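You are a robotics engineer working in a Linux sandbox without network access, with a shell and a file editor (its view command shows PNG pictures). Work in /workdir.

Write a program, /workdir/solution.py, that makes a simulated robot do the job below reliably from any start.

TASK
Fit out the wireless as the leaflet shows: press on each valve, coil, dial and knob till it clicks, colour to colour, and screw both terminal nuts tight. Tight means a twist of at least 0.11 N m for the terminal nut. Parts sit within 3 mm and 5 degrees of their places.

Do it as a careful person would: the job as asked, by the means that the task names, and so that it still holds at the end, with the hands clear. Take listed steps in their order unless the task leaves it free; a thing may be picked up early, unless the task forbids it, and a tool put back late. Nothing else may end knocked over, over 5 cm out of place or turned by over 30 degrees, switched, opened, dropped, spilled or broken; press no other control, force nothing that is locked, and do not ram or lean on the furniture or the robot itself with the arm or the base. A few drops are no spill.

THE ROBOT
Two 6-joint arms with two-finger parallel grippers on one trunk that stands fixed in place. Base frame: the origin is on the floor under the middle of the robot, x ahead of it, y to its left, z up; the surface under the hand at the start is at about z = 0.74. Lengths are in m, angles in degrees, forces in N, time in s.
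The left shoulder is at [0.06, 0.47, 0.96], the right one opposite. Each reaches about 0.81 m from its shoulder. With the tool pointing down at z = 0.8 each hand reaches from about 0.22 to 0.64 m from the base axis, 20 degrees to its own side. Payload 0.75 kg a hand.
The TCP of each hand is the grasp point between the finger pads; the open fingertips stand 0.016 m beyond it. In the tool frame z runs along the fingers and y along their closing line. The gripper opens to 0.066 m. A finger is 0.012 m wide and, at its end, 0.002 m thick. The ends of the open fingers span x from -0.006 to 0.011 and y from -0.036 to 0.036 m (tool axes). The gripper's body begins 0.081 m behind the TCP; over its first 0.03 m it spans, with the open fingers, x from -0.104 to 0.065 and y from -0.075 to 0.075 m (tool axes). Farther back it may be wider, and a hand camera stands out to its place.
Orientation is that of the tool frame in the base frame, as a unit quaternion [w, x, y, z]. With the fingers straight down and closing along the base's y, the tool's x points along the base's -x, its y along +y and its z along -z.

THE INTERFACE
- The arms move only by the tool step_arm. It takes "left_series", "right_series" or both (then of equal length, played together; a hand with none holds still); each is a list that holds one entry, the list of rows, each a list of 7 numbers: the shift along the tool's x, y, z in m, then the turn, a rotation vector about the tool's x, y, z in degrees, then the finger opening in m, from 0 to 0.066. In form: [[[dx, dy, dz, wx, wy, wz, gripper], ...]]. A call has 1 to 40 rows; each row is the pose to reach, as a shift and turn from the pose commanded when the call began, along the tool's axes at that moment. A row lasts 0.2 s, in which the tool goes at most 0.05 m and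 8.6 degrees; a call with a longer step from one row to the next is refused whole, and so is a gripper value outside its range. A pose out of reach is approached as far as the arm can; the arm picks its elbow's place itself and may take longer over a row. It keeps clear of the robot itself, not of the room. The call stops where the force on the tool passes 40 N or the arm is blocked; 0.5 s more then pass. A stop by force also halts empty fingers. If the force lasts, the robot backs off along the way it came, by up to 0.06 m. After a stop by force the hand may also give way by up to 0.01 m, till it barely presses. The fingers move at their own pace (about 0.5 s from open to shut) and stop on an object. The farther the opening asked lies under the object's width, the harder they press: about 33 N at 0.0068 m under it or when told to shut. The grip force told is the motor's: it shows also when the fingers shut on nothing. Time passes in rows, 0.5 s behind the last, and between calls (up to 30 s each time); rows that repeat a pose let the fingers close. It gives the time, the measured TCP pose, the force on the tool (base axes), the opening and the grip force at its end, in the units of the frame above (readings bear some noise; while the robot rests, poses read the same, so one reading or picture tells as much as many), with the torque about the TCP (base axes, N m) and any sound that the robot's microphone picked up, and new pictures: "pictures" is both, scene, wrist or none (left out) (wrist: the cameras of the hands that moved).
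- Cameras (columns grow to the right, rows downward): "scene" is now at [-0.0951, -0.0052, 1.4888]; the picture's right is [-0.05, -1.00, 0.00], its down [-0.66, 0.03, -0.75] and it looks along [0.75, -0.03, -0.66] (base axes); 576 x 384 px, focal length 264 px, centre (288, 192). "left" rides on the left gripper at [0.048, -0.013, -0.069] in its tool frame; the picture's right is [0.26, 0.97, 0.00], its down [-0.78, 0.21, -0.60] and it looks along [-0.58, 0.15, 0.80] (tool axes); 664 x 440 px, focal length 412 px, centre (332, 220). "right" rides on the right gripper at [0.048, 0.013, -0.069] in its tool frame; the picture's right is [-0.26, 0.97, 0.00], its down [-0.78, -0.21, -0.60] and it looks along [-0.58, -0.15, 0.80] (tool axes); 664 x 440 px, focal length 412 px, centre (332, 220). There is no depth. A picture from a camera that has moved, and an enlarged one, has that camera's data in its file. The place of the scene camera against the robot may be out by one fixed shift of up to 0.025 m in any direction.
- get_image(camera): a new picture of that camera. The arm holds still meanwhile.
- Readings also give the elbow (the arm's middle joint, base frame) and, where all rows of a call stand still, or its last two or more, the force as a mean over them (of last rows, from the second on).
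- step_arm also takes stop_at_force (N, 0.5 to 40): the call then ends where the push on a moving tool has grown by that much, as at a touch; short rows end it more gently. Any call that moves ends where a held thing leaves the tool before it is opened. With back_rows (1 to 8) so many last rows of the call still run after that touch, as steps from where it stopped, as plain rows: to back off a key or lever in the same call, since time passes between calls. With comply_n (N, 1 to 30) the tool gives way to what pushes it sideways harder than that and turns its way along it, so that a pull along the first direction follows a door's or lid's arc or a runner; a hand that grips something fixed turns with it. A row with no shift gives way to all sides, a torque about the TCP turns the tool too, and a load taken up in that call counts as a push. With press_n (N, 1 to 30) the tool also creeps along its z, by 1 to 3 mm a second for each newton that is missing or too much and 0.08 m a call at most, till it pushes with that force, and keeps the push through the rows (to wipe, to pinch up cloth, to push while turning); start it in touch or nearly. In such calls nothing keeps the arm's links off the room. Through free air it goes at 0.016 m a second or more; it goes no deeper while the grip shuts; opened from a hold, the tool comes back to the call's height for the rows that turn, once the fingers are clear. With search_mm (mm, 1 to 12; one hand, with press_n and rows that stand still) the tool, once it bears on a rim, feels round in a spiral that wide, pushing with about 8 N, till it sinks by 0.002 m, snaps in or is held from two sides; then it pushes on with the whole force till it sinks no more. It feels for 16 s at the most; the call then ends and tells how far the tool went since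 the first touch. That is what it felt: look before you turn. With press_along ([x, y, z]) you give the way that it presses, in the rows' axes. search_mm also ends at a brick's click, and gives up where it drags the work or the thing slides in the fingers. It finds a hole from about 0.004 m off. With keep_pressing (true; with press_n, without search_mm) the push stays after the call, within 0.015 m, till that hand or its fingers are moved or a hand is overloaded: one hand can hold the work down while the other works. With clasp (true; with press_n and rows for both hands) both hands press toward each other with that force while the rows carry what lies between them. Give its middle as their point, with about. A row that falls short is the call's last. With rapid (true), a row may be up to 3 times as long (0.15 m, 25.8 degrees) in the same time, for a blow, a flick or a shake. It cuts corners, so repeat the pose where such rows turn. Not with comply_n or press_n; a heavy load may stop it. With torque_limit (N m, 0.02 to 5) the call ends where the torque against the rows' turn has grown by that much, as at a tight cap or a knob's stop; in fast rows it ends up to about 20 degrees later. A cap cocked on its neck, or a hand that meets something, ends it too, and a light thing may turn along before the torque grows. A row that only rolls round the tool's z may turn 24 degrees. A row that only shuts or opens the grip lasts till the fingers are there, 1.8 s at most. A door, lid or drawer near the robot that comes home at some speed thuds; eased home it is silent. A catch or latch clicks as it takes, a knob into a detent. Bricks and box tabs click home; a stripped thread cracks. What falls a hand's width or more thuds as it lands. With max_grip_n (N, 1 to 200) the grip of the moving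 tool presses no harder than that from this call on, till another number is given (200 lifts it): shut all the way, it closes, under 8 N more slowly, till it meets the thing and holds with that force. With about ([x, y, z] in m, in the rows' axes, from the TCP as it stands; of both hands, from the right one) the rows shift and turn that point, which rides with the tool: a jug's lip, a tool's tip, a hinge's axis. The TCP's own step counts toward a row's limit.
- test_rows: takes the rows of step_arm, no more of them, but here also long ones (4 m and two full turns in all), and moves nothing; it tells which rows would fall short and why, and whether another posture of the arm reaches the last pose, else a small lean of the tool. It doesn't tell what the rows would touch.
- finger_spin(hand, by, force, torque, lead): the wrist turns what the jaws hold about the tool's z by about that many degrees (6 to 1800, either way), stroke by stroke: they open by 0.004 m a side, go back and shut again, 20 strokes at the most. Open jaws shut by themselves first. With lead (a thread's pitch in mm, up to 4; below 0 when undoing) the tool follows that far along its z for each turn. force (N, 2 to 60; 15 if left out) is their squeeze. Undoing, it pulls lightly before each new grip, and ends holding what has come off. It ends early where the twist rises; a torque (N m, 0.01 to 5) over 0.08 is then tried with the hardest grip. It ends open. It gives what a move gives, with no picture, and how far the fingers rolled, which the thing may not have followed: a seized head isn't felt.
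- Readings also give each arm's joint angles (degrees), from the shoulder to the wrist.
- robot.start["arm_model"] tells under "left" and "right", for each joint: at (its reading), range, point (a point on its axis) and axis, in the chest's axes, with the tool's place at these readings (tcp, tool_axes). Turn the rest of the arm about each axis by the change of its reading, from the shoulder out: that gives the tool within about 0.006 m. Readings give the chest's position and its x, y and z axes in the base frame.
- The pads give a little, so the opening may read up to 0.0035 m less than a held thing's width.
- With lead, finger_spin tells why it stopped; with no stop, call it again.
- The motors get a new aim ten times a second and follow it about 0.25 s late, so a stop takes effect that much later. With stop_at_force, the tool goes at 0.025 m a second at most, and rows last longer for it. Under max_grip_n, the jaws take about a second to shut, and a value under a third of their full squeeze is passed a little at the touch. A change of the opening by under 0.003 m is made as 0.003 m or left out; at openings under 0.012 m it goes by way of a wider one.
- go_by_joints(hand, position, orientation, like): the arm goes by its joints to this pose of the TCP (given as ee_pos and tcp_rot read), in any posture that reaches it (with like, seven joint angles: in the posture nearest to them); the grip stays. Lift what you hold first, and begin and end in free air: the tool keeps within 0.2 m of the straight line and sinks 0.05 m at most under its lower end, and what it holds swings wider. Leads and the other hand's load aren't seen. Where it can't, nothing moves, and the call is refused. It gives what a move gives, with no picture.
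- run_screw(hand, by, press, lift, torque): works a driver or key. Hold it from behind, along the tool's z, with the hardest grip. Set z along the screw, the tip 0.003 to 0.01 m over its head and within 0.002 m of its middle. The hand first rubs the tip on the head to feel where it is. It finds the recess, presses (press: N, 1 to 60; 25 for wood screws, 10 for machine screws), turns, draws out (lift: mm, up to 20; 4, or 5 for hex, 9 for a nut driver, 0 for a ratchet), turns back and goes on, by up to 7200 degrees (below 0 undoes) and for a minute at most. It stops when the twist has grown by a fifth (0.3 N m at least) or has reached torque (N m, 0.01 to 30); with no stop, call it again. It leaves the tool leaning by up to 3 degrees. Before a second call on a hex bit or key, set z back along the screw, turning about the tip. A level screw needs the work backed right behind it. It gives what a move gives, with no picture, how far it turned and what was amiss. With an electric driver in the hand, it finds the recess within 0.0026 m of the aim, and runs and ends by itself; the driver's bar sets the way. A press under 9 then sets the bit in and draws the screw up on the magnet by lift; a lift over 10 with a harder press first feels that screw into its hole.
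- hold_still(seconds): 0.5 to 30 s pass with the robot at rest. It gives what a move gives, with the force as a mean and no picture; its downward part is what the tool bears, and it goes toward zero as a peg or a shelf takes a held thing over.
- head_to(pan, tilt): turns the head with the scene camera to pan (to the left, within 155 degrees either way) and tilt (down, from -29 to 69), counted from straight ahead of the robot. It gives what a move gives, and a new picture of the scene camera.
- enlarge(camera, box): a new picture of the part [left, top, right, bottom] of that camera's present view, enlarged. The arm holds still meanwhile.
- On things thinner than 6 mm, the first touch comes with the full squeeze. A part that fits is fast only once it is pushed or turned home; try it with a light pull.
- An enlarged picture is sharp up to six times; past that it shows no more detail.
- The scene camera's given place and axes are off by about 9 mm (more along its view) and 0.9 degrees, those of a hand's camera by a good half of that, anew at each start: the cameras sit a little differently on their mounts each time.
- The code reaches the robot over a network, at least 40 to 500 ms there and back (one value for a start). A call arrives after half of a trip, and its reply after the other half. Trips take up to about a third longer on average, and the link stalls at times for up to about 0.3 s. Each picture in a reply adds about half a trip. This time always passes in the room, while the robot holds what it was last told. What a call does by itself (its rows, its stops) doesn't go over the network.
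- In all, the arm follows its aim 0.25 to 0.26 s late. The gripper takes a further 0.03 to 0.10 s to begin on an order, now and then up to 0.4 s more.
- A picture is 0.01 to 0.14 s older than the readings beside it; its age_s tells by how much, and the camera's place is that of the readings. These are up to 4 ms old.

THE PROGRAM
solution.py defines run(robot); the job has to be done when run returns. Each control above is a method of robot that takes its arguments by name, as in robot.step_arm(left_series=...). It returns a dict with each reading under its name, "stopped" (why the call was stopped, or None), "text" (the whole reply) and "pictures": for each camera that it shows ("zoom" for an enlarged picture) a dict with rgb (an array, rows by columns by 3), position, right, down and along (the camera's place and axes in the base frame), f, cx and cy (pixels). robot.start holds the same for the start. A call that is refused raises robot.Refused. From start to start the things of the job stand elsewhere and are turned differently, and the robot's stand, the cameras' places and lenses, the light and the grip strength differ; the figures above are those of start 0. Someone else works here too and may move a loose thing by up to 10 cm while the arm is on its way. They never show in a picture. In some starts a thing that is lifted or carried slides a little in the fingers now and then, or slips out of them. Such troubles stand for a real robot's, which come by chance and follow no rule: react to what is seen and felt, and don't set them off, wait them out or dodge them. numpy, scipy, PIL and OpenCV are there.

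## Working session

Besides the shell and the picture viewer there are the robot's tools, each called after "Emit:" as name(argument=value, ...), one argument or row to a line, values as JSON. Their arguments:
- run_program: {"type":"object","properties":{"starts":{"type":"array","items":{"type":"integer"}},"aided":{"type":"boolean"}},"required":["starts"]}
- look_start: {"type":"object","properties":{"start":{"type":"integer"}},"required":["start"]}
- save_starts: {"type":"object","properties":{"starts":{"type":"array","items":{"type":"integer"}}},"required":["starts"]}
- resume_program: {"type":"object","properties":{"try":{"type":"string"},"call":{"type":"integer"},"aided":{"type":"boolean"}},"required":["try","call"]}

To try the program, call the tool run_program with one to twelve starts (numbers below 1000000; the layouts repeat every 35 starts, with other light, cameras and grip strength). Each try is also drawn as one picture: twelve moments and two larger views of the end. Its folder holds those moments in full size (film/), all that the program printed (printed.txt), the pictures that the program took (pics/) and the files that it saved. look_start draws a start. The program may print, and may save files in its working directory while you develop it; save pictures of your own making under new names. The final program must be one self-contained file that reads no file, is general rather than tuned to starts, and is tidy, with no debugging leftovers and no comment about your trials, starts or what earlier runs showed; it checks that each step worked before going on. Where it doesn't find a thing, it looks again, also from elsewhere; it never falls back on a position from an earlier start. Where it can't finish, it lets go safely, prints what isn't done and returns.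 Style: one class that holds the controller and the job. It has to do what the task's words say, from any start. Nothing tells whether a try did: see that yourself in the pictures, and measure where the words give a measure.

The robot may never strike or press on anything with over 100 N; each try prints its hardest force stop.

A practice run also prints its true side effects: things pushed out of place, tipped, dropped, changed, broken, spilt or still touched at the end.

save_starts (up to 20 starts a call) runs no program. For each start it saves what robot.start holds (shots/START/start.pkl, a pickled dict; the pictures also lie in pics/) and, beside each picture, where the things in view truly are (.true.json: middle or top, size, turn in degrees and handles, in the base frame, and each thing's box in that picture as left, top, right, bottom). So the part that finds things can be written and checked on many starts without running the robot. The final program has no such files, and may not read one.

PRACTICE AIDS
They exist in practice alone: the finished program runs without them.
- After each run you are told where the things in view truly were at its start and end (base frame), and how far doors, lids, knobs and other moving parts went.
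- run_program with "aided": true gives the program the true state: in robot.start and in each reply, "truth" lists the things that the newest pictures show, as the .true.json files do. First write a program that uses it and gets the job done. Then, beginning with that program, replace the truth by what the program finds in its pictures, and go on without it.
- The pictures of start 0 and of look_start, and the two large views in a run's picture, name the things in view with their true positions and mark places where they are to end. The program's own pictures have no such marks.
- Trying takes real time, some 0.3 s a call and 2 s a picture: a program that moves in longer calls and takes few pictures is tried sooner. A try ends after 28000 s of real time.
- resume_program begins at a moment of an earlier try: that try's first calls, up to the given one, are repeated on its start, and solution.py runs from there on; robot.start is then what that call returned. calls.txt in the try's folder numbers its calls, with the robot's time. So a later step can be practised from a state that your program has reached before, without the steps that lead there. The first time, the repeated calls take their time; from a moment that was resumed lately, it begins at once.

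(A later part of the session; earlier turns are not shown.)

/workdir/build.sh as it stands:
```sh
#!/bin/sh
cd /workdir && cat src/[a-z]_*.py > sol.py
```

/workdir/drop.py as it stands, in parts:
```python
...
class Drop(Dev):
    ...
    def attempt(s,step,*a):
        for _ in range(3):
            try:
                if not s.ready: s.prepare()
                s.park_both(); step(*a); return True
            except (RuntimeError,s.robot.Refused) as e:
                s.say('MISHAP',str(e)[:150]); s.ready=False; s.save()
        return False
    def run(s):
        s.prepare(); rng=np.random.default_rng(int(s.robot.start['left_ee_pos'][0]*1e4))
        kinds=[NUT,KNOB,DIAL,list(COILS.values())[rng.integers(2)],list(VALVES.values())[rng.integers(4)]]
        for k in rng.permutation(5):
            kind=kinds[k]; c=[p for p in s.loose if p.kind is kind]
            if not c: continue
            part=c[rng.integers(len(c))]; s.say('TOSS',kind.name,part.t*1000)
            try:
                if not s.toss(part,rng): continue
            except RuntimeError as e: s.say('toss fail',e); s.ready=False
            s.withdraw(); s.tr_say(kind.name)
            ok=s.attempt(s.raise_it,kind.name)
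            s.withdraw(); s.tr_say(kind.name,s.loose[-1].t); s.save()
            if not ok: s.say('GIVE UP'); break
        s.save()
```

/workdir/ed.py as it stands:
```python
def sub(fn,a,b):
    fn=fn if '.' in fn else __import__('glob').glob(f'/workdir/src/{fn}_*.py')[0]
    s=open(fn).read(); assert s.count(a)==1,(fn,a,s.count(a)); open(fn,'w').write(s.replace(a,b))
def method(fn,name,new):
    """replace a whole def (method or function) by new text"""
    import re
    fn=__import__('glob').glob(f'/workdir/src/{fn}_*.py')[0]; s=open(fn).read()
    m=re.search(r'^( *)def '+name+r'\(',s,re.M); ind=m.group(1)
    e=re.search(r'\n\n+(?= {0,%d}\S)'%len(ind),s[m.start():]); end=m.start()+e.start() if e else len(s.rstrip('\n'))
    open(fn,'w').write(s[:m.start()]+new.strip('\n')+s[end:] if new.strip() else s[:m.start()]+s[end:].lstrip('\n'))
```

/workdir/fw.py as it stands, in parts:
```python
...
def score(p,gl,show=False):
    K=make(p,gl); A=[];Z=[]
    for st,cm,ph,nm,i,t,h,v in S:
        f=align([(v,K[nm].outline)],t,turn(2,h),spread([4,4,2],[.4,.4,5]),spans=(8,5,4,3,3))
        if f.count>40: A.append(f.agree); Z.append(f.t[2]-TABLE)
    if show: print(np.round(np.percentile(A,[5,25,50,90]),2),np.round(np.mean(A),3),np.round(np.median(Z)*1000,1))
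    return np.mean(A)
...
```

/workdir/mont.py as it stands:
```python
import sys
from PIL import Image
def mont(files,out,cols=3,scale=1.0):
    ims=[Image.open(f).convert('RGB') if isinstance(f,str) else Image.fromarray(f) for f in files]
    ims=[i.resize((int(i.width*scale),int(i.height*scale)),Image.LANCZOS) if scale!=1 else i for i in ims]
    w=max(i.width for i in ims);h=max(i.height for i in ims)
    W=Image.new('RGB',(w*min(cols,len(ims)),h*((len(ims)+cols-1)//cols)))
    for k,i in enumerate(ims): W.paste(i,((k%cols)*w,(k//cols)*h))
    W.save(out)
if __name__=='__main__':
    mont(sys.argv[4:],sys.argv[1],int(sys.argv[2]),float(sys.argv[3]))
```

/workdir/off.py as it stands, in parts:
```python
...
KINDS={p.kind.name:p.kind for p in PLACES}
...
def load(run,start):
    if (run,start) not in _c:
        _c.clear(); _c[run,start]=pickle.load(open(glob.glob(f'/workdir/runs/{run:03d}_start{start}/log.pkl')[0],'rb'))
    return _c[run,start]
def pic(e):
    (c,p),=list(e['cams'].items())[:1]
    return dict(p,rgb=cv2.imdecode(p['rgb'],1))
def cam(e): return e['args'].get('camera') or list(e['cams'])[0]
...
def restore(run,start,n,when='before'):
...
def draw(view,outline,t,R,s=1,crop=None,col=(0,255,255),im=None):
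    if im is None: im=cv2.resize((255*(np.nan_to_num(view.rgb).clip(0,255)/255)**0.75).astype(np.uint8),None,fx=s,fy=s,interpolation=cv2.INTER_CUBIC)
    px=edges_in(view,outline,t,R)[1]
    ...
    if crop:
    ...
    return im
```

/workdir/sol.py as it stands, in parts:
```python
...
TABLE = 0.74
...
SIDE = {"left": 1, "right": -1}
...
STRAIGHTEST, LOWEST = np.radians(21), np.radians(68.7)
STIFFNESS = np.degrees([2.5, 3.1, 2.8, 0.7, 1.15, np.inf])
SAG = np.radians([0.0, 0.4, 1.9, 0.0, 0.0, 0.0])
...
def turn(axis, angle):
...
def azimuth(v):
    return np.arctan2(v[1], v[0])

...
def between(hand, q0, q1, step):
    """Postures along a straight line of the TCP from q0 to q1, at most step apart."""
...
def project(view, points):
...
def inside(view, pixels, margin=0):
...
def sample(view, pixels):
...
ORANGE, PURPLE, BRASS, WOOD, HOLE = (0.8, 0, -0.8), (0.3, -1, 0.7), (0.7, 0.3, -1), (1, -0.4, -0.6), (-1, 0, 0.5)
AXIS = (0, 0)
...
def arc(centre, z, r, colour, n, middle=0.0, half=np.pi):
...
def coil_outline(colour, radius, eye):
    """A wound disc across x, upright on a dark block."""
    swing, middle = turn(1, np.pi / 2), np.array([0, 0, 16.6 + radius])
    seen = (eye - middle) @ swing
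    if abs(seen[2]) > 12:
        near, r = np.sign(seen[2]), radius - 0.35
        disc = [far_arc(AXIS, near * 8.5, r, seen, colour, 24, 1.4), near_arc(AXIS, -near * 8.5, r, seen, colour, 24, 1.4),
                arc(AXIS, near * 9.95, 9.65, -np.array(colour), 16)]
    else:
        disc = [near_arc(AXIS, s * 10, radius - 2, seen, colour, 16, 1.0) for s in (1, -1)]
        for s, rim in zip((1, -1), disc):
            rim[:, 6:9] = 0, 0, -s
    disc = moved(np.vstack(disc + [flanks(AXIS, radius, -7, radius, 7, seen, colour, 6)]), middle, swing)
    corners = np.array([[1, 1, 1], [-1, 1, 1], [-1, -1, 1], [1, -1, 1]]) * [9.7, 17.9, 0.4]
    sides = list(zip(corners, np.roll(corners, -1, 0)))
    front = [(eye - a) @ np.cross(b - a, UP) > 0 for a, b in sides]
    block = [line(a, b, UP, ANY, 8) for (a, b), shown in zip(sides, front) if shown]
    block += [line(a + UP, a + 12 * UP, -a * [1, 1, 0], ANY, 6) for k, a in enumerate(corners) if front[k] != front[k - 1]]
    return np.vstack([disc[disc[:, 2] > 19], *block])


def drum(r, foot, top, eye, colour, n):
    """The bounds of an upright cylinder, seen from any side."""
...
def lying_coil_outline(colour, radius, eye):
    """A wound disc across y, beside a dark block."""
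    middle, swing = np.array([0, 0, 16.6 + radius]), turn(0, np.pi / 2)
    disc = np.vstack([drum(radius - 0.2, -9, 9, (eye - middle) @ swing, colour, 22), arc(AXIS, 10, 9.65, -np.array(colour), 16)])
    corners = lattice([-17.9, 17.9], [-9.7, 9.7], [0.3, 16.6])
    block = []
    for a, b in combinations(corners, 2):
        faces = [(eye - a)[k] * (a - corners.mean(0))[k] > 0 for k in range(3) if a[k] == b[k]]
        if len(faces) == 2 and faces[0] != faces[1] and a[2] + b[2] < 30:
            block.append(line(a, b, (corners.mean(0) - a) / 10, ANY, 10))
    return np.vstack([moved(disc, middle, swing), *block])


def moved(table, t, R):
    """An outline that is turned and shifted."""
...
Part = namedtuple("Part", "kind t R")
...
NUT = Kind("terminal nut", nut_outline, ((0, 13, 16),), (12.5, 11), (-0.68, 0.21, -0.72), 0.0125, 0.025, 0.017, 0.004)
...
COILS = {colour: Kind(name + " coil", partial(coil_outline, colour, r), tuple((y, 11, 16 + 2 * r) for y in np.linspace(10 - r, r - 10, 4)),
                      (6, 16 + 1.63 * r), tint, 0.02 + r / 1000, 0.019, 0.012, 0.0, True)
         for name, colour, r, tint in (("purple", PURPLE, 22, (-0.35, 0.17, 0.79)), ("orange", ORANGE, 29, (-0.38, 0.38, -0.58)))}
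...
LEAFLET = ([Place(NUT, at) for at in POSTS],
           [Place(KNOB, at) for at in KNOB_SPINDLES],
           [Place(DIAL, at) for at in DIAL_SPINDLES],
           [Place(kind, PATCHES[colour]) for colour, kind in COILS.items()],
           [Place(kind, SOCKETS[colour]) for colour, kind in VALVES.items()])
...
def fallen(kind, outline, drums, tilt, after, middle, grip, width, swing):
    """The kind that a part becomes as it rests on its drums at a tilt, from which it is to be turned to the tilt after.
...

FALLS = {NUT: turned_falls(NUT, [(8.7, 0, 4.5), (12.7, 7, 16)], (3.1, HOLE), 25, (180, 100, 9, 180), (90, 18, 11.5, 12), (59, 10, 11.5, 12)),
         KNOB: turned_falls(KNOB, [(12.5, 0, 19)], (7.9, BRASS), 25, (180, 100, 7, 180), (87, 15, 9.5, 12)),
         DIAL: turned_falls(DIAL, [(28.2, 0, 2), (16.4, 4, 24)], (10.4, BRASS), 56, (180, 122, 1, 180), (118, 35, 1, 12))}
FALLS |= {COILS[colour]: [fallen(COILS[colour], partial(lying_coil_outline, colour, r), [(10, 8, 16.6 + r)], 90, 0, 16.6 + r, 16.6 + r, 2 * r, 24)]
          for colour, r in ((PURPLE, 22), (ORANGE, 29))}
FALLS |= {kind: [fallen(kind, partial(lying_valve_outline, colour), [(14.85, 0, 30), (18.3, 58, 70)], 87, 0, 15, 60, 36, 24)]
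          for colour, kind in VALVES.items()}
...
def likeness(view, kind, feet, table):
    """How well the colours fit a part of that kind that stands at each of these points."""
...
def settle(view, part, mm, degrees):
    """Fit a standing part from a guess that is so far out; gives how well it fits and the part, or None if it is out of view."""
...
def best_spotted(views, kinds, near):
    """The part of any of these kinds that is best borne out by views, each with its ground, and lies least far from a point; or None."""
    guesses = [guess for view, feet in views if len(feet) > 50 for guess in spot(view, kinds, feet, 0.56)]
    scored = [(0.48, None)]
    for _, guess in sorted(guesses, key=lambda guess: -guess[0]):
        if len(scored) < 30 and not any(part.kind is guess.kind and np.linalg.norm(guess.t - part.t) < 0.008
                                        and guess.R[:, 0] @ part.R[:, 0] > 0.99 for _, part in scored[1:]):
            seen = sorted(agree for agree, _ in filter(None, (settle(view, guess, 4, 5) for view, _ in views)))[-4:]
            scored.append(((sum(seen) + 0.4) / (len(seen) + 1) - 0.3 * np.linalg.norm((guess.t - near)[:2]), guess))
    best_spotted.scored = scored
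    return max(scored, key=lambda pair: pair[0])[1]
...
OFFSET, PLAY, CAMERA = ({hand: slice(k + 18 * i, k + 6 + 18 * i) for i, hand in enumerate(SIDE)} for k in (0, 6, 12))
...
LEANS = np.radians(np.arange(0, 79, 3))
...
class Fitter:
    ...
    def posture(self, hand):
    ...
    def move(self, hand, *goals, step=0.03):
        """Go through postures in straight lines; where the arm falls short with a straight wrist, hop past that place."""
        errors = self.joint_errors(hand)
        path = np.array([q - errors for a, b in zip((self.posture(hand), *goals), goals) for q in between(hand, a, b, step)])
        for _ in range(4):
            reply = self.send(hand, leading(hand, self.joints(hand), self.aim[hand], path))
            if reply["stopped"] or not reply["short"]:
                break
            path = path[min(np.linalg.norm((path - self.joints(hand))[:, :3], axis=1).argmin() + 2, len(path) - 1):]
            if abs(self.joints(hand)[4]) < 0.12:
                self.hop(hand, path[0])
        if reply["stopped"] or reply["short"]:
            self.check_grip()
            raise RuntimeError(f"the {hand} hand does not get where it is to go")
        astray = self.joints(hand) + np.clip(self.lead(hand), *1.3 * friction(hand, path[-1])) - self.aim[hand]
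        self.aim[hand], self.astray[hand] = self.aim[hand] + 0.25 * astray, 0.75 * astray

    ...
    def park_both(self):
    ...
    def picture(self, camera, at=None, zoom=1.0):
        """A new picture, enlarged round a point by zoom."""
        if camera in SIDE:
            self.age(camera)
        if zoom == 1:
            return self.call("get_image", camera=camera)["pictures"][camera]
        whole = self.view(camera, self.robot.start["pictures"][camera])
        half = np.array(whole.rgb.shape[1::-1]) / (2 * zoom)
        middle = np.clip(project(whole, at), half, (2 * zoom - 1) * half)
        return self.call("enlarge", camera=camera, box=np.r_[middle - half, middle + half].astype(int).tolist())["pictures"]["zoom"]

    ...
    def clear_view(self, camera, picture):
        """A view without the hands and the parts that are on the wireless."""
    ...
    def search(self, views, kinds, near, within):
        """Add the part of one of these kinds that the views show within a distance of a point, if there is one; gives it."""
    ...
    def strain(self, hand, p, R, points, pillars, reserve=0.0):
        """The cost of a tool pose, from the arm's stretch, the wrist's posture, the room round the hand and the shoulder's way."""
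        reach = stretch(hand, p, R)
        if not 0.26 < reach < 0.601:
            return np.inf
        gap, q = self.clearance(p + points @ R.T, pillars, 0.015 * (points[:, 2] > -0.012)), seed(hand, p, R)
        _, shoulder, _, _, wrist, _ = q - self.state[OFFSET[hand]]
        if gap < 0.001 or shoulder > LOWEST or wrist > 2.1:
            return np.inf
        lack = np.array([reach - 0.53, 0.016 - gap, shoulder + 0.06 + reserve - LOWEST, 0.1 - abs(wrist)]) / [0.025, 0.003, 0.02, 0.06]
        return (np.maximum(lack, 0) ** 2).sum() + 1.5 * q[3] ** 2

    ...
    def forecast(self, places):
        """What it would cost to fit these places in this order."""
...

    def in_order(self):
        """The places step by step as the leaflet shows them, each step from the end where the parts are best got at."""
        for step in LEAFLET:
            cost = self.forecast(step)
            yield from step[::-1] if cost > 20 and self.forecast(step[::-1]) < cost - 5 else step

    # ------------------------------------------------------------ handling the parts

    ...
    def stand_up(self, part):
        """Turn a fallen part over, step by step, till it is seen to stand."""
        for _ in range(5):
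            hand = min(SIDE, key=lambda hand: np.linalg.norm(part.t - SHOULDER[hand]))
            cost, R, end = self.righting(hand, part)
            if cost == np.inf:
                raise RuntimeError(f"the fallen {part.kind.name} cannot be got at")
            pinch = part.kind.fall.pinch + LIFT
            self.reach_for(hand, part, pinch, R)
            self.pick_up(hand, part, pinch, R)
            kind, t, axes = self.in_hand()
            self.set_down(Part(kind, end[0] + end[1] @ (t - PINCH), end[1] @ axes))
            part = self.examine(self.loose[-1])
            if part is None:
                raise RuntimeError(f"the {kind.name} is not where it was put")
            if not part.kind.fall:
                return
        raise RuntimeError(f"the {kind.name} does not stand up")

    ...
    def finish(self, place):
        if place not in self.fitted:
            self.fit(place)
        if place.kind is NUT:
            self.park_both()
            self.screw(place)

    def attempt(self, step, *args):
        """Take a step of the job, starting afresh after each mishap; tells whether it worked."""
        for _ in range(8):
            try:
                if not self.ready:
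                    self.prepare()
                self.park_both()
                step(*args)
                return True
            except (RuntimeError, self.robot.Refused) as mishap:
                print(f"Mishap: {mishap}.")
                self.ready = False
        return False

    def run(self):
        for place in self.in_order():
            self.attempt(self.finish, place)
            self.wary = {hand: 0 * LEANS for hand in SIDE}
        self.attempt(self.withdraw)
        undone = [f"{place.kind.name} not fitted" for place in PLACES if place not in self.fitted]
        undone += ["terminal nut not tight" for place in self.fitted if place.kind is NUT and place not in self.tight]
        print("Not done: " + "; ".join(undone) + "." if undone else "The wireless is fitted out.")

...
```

```bash
cd /workdir; cat > g1.py <<'EOF'
from off import *
import sys
run,st,a,b=map(int,sys.argv[1:5]); kind=KINDS[sys.argv[5]]
L=load(run,st)
def show():
    for s,p in sorted(best_spotted.scored[1:],key=lambda s:-s[0])[:4]: print('   %.2f'%s,'UP' if p.kind is kind else 'p%d'%FALLS[kind].index(p.kind),p.t*1000,'%.0f'%np.degrees(azimuth(p.R[:,0])))
V={'survey':[],'examine':[]}
for e in L[a-1:b]:
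    if e['cams'] and e['name'] in('get_image','enlarge') and 'survey' in e['by']:
        f=restore(run,st,e['n']); V['examine' if 'examine' in e['by'] else 'survey'].append(f.clear_view(cam(e),pic(e))); print(e['n'],e['by'][-3:],cam(e))
        f0=f
near=np.array(list(map(float,sys.argv[6:8]))+[TABLE])
f=restore(run,st,b+1); f.loose=[p for p in f.loose if np.linalg.norm(p.t-near)>0.02]; lo=list(f.loose)
p=f.search(V['survey'],FALLS[kind],near,0.4); show()
ims=[]
if V['examine']:
    f.loose=lo; q=f.search(V['examine'],[kind]+FALLS[kind],near,0.07); show()
p=max(best_spotted.scored[1:],key=lambda s:s[0],default=(0,p))[1] or Part(FALLS[kind][0],near,turn(2,0))
for v in V['survey']+V['examine']:
    r=settle(v,p,4,5)
    if inside(v,project(v,p.t)[None])[0]:
        print(r and '%.2f'%r[0]); q=r[1] if r else p; ims.append(draw(v,q.kind.outline,q.t,q.R,2,300))
while len(ims)%4: ims.append(ims[0]*0)
cv2.imwrite('v/g1.png',np.vstack([np.hstack(ims[k:k+4]) for k in range(0,len(ims),4)])[...,::-1])
EOF
python g1.py 38 3 48 81 dial 0.45 0.38
```

```text
48 ['survey_views', 'find_wireless', 'picture'] scene
49 ['survey', 'survey_views', 'picture'] scene
50 ['survey', 'survey_views', 'picture'] scene
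52 ['survey', 'survey_views', 'picture'] left
55 ['survey', 'survey_views', 'picture'] right
58 ['survey', 'survey_views', 'picture'] left
61 ['survey', 'survey_views', 'picture'] right
64 ['survey', 'survey_views', 'picture'] left
67 ['survey', 'survey_views', 'picture'] right
70 ['survey', 'survey_views', 'picture'] left
73 ['survey', 'survey_views', 'picture'] right
76 ['survey', 'examine', 'picture'] left
78 ['survey', 'examine', 'picture'] left
80 ['survey', 'examine', 'picture'] left
   0.65 p0 [431.2 387.9 735.9] -90
0.78
0.79
None
0.78
0.77
0.77
```

View /workdir/v/g1.png

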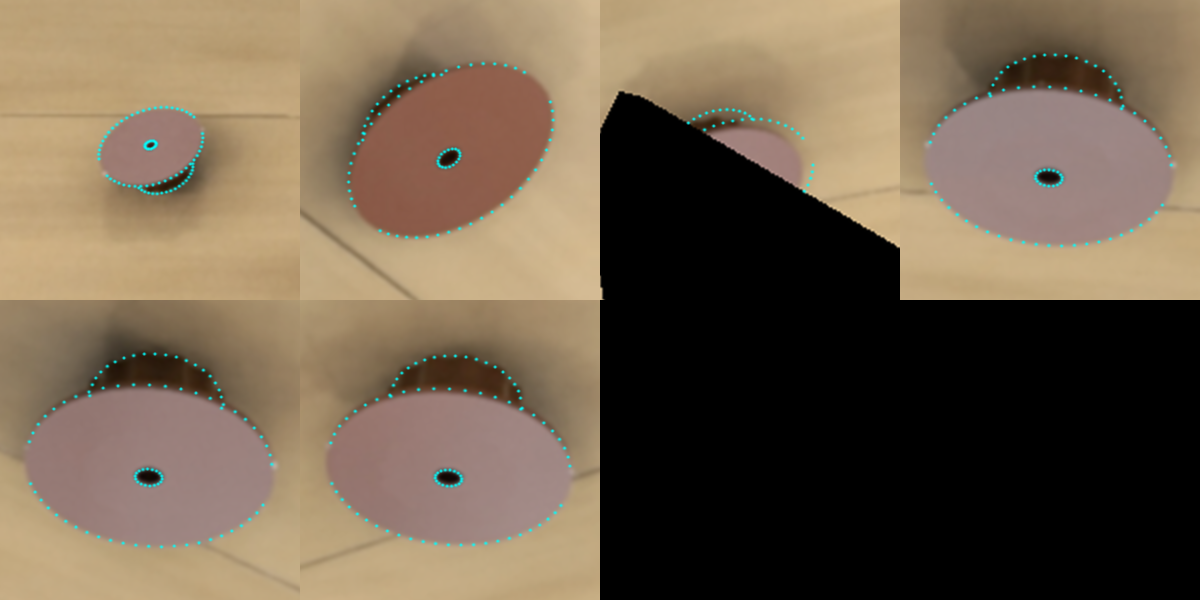

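```bash
cd /workdir; cat > g2.py <<'EOF'
from off import *
import sys
L=load(*map(int,sys.argv[1:3]))
for e in L[int(sys.argv[3])-1:int(sys.argv[4])]:
    if e['name'] in('step_arm','go_by_joints'):
        h='left' if 'left_series' in e['args'] or e['args'].get('hand')=='left' else 'right'
        print(e['n'],e['by'][-4:-1],h,e[h+'_joint angles'],np.array(e[h+'_ee_pos'])*1000,[ (k,v) for k,v in e.items() if 'out of reach' in k])
EOF
python g2.py 38 1 345 372 | cut -c1-420; python -c "
import pickle
s=pickle.load(open('shots/0/start.pkl','rb'))
print([ (j['range']) for j in s['arm_model']['left']['joints']] if 'joints' in s['arm_model']['left'] else s['arm_model']['left'])"
```

```text
345 ['travel', 'move', 'send'] left [1.3, 43.9, 0.0, 81.7, 32.4, 62.4, 67.9] [541.1 364.5 784.8] []
346 ['pick_up', 'move', 'send'] left [1.0, 46.5, 0.0, 80.9, 33.2, 60.8, 66.4] [543.8 365.9 766. ] []
348 ['stand_up', 'pick_up', 'nudge'] left [0.8, 46.5, 0.0, 82.3, 33.6, 59.1, 64.9] [541.5 368.5 759.7] []
350 ['stand_up', 'pick_up', 'nudge'] left [1.1, 47.1, 0.0, 82.4, 33.9, 58.4, 64.8] [541.2 366.2 754.8] []
351 ['pick_up', 'close_on', 'set_fingers'] left [1.0, 47.2, 0.0, 82.4, 34.3, 58.3, 64.3] [541.6 365.5 754.2] []
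352 ['pick_up', 'move', 'send'] left [0.7, 45.3, 0.0, 82.8, 34.3, 60.3, 64.4] [539.4 366.6 769.4] []
354 ['travel', 'move', 'send'] left [5.2, 40.2, 0.0, 77.5, 24.9, 85.2, -2.4] [486.3 347.1 844. ] []
355 ['travel', 'move', 'send'] left [15.3, 43.9, 0.0, 74.1, 13.6, 101.7, -80.8] [425.  322.5 845.5] []
356 ['travel', 'move', 'send'] left [28.5, 47.7, 0.0, 74.8, 2.6, 114.2, -159.2] [361.9 296.4 847.2] []
357 ['travel', 'move', 'send'] left [31.8, 48.5, 0.0, 75.3, 0.2, 116.3, -175.0] [348.9 290.1 847.7] [('left hand out of reach, approached as far as the arm can', 'row 5 (row 5: joint 6 at its end (1 is at the shoulder); short by 0.002 m and 4.0 degrees)')]
358 ['travel', 'move', 'send'] left [32.0, 49.8, 0.0, 75.4, 0.2, 116.0, -175.1] [346.  290.1 838.9] [('left hand out of reach, approached as far as the arm can', 'row 1 (row 1: joint 6 at its end (1 is at the shoulder); short by 0.019 m and 2.0 degrees)')]
359 ['travel', 'move', 'send'] left [32.3, 51.2, 0.0, 74.9, 0.2, 114.6, -175.3] [346.  288.1 827. ] [('left hand out of reach, approached as far as the arm can', 'row 1 (row 1: joint 6 at its end (1 is at the shoulder); short by 0.012 m and 2.0 degrees)')]
360 ['travel', 'move', 'send'] left [32.3, 52.2, 0.0, 74.5, 0.2, 114.3, -175.3] [346.1 287.9 821. ] [('left hand out of reach, approached as far as the arm can', 'row 1 (row 1: joint 6 at its end (1 is at the shoulder); short by 0.03 m and 3.0 degrees)')]
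361 ['withdraw', 'move', 'send'] left [32.8, 41.5, 0.0, 74.0, 0.4, 125.3, -175.2] [345.  285.1 918.8] [('left hand out of reach, approached as far as the arm can', 'row 9 (row 9: joint 5, 6 at its end (1 is at the shoulder); short by 0.004 m and 0.0 degrees)')]
362 ['withdraw', 'move', 'send'] left [32.8, 40.8, 0.0, 74.0, 0.4, 125.4, -175.2] [345.3 285.1 923. ] [('left hand out of reach, approached as far as the arm can', 'row 1 (row 1: joint 5, 6 at its end (1 is at the shoulder); short by 0.024 m and 1.0 degrees)')]
363 ['withdraw', 'move', 'send'] left [32.8, 40.2, 0.0, 74.1, 0.3, 125.5, -175.2] [345.  285.2 927.1] [('left hand out of reach, approached as far as the arm can', 'row 1 (row 1: joint 5, 6 at its end (1 is at the shoulder); short by 0.033 m and 0.0 degrees)')]
364 ['withdraw', 'move', 'send'] left [32.8, 40.1, 0.0, 74.2, 0.3, 125.5, -175.2] [345.  285.2 927.5] [('left hand out of reach, approached as far as the arm can', 'row 1 (row 1: joint 5, 6 at its end (1 is at the shoulder); short by 0.029 m and 0.0 degrees)')]
365 ['withdraw', 'move', 'send'] left [32.8, 39.3, 0.0, 74.3, 0.3, 125.5, -175.3] [345.  285.4 932.1] [('left hand out of reach, approached as far as the arm can', 'row 1 (row 1: joint 5, 6 at its end (1 is at the shoulder); short by 0.015 m and 1.0 degrees)')]
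366 ['withdraw', 'move', 'send'] left [32.8, 38.8, 0.0, 74.6, 0.3, 125.5, -175.3] [344.3 285.9 934.6] [('left hand out of reach, approached as far as the arm can', 'row 1 (row 1: joint 5, 6 at its end (1 is at the shoulder); short by 0.023 m and 0.0 degrees)')]
367 ['withdraw', 'move', 'send'] left [32.8, 38.4, 0.0, 74.7, 0.3, 125.5, -175.3] [343.9 285.9 936.4] [('left hand out of reach, approached as far as the arm can', 'row 1 (row 1: joint 5, 6 at its end (1 is at the shoulder); short by 0.021 m and 0.0 degrees)')]
368 ['withdraw', 'move', 'send'] left [32.8, 38.0, 0.0, 74.8, 0.3, 125.5, -175.3] [343.8 286.1 938.6] [('left hand out of reach, approached as far as the arm can', 'row 1 (row 1: joint 5, 6 at its end (1 is at the shoulder); short by 0.02 m and 0.0 degrees)')]
369 ['travel', 'move', 'send'] left [18.6, 38.0, 0.0, 74.3, 11.0, 108.5, -97.7] [408.7 314.4 898.2] []
370 ['travel', 'move', 'send'] left [7.5, 39.4, 0.0, 77.9, 22.1, 87.6, -20.4] [472.4 340.  848.4] []
371 ['travel', 'move', 'send'] left [1.2, 42.1, 0.0, 82.7, 33.2, 63.6, 57.2] [537.3 362.3 797.3] []
372 ['travel', 'move', 'send'] left [1.0, 44.2, 0.0, 82.7, 34.4, 60.1, 65.1] [543.9 363.9 779. ] []
{'at': [60.87, 18.85, 0.0, 64.87, 0.09, 97.2, 60.63], 'range': [[-175.0, 175.0], [-104.0, 70.0], [0.0, 0.0], [2.0, 178.0], [-175.0, 175.0], [-105.0, 126.0], [-175.0, 175.0]], 'point': [[0.06, 0.47, -0.048], [0.06, 0.47, 0.0], [0.06, 0.47, 0.0], [0.1346, 0.3361, 0.2647], [0.2314, 0.1624, 0.2865], [0.2798, 0.0756, 0.2975], [0.2788, 0.077, 0.1928]], 'axis': [[0.0, 0.0, -1.0], [0.8735, 0.4867, 0.0], [0.0, 0.0, 0.0], [0.8735, 0.4867, 0.0], [-0.4838, 0.8683, -0.1094], [0.8736, 0.4866, -0.0016], [0.0092, -0.0133, 0.9999]], 'slides': [False, False, False, False, False, False, False], 'tcp': [0.278, 0.0783, 0.0978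], 'tool_axes': [[-1.0, 0.0036, 0.0085], [0.0038, 0.9999, 0.0133], [-0.0084, 0.0133, -0.9999]]}
```

```bash
cd /workdir; cat > e1.py <<'EOF'
from ed import *
method('c','spot','''
def fits_round(view, kind, t):
    """The fits of a part that rests near a point, turned any way."""
    headings = np.arange(6) * np.pi / 3 if kind.fall and kind.flat else [-np.pi / 2]
    return filter(None, (settle(view, Part(kind, t, turn(2, heading)), 8, 30 if kind.fall else 90) for heading in headings))


def spot(view, kinds, feet, least=0.63):
    """The parts of these kinds that seem to rest at any of these points, each with its score."""
    colours = sample(view, project(view, feet[feet[:, 2] == feet[:, 2].min()][::40]))
    if np.isnan(colours).all():
        return []
    table, found = np.nanmedian(colours, axis=0), []
    for kind in kinds:
        match = np.concatenate([likeness(view, kind, chunk, table) for chunk in np.array_split(feet, 4)])
        for _ in range(25):
            t = feet[match.argmax()]
            if match.max() < 0.35:
                break
            match[np.linalg.norm(feet - t, axis=1) < 0.02] = 0
            for agree, part in fits_round(view, kind, t):
                if agree > least and (alike := likeness(view, kind, part.t[None], table)[0]) > 0.2:
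                    found.append((agree + 0.15 * alike, part))
    return found
''')
sub('c','''    scored = [(0.48, None)]
''','''    if near[2] < TABLE + 0.01:
        guesses += [guess for view, _ in views for kind in kinds for guess in fits_round(view, kind, near) if guess[0] > 0.62]
    scored = [(0.48, None)]
''')
sub('a','''STIFFNESS = ''','''JOINT_ENDS = np.radians([[-170, -100, 0, -172, -100, -172], [170, 80, 170, 172, 122, 172]])
STIFFNESS = ''')
sub('d','''        path = np.array([q - errors for a, b in zip((self.posture(hand), *goals), goals) for q in between(hand, a, b, step)])
''','''        path = [q - errors for a, b in zip((self.posture(hand), *goals), goals) for q in between(hand, a, b, step)]
        path = np.clip(path, *JOINT_ENDS)
''')
sub('g','''        _, shoulder, _, _, wrist, _ = q - self.state[OFFSET[hand]]
        if gap < 0.001 or shoulder > LOWEST or wrist > 2.1:''','''        _, shoulder, _, _, wrist, roll = q - self.state[OFFSET[hand]]
        if gap < 0.001 or shoulder > LOWEST or wrist > 2.1 or abs(roll) > 2.9:''')
EOF
python e1.py; ./build.sh; python g1.py 38 3 48 81 dial 0.431 0.388 | tail -12; python g1.py 38 0 178 204 "purple coil" 0.582 0.287 | tail -20
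```

```text
73 ['survey', 'survey_views', 'picture'] right
76 ['survey', 'examine', 'picture'] left
78 ['survey', 'examine', 'picture'] left
80 ['survey', 'examine', 'picture'] left
   0.66 p0 [431.2 387.9 735.9] -90
   0.68 p0 [433.7 384.4 738.8] -90
0.77
0.79
None
0.78
0.77
0.77
178 ['survey_views', 'find_wireless', 'picture'] scene
179 ['survey', 'survey_views', 'picture'] scene
180 ['survey', 'survey_views', 'picture'] scene
182 ['survey', 'survey_views', 'picture'] left
185 ['survey', 'survey_views', 'picture'] right
188 ['survey', 'survey_views', 'picture'] left
191 ['survey', 'survey_views', 'picture'] right
194 ['survey', 'survey_views', 'picture'] left
197 ['survey', 'survey_views', 'picture'] right
200 ['survey', 'survey_views', 'picture'] left
203 ['survey', 'survey_views', 'picture'] right
   0.53 p0 [592.1 295.5 741.4] 21
0.68
0.69
0.34
0.50
0.41
None
```

View /workdir/v/g1.png

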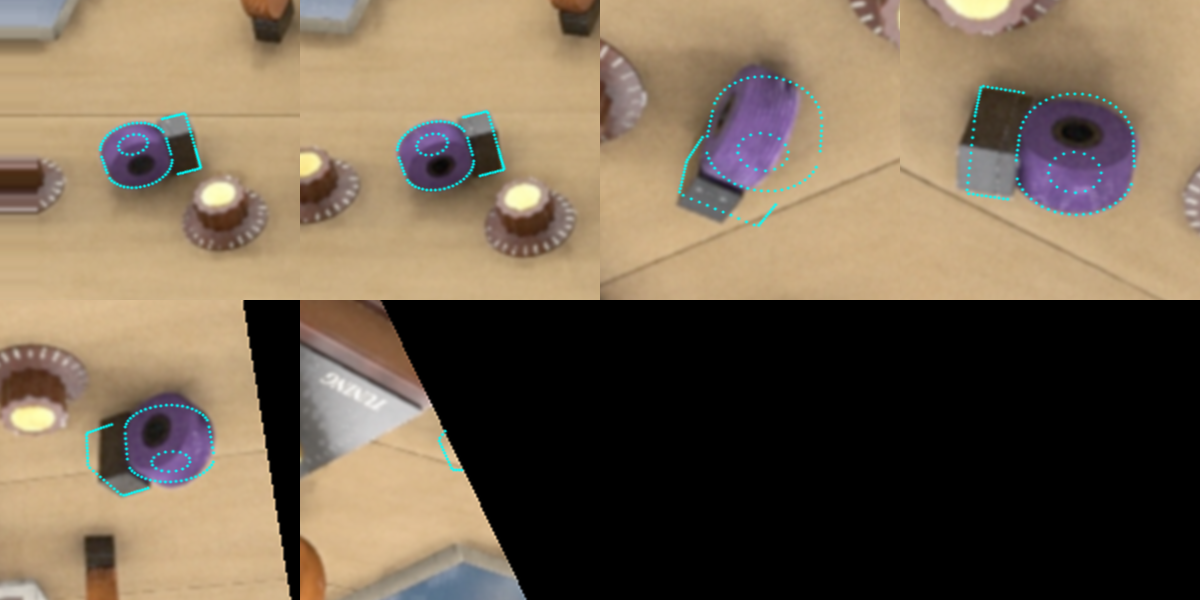

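```bash
cd /workdir; cat > e1.py <<'EOF'
from ed import *
sub('c','''    disc = np.vstack([drum(radius - 0.2, -9, 9, (eye - middle) @ swing, colour, 22), arc(AXIS, 10, 9.65, -np.array(colour), 16)])
''','''    seen = (eye - middle) @ swing
    holes = [arc(AXIS, z, 9.65, -np.array(colour), 16) for z in (10, -10) if seen[2] / z > 3]
    disc = np.vstack([drum(radius - 0.2, -9, 9, seen, colour, 22), *holes])
''')
sub('c','''FALLS = {NUT:''','''def coil_falls(colour, r, tilt):
    """The fallen kinds of a coil: flat on its side, and at a tilt on its edge."""
    kind, outline, middle, quarter = COILS[colour], partial(lying_coil_outline, colour, r), 16.6 + r, turn(2, np.pi / 2)
    return [fallen(kind, outline, [(10, 8, middle)], 90, 0, middle, middle, 2 * r, 24),
            fallen(kind, lambda eye: moved(outline(eye @ quarter), 0, quarter), [(17.9, 0, 17), (r, middle)], tilt, 0, middle, middle, 19, 0)]


FALLS = {NUT:''')
sub('c','''(118, 35, 1, 12))}
FALLS |= {COILS[colour]: [fallen(COILS[colour], partial(lying_coil_outline, colour, r), [(10, 8, 16.6 + r)], 90, 0, 16.6 + r, 16.6 + r, 2 * r, 24)]
          for colour, r in ((PURPLE, 22), (ORANGE, 29))}
''','''(118, 35, 1, 12)),
         COILS[PURPLE]: coil_falls(PURPLE, 22, 84), COILS[ORANGE]: coil_falls(ORANGE, 29, 75)}
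''')
EOF
python e1.py; ./build.sh;  python g1.py 38 0 178 204 "purple coil" 0.582 0.287 | tail -10;  python g1.py 38 1 311 344 "purple coil" 0.548 0.359 | tail -14
```

```text
203 ['survey', 'survey_views', 'picture'] right
   0.72 p1 [582.8 291.7 737.7] 27
   0.55 p1 [584.4 294.5 733.7] -154
   0.53 p0 [592.1 295.5 741.4] 21
0.80
0.81
0.78
0.76
0.82
None
   0.52 p0 [548.  360.1 737.6] -53
   0.51 p0 [548.3 360.  737.1] 23
   0.51 p0 [551.2 361.8 736.4] 42
   0.67 p0 [548.7 359.7 738.9] -4
   0.53 p0 [548.2 360.  739.4] -40
   0.53 p0 [548.7 359.6 738.8] -53
   0.52 p0 [549.  359.5 738.6] 43
0.74
0.81
0.70
None
0.75
0.82
0.72
```

```bash
cd /workdir; cat > e1.py <<'EOF'
from ed import *
method('g','in_order','''
    def in_order(self, step):
        """The places of one of the leaflet's steps, from the end where the parts are best got at."""
        cost = self.forecast(step)
        return step[::-1] if cost > 20 and self.forecast(step[::-1]) < cost - 5 else step
''')
sub('h','''        if place.kind is NUT:
            self.park_both()''','''        if place.kind is NUT and place not in self.tight:
            self.park_both()''')
sub('h','''        for _ in range(8):
            try:''','''        for _ in range(5):
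            try:''')
sub('h','''        for place in self.in_order():
            self.attempt(self.finish, place)
            self.wary = {hand: 0 * LEANS for hand in SIDE}
''','''        for step in LEAFLET:
            for place in 2 * self.in_order(step):
                self.attempt(self.finish, place)
                self.wary = {hand: 0 * LEANS for hand in SIDE}
''')
EOF
python e1.py; ./build.sh; sed -i "s/            if not ok: s.say('GIVE UP'); break/            if not ok: s.say('GIVE UP'); break/" drop.py
```

```text
(no output)
```

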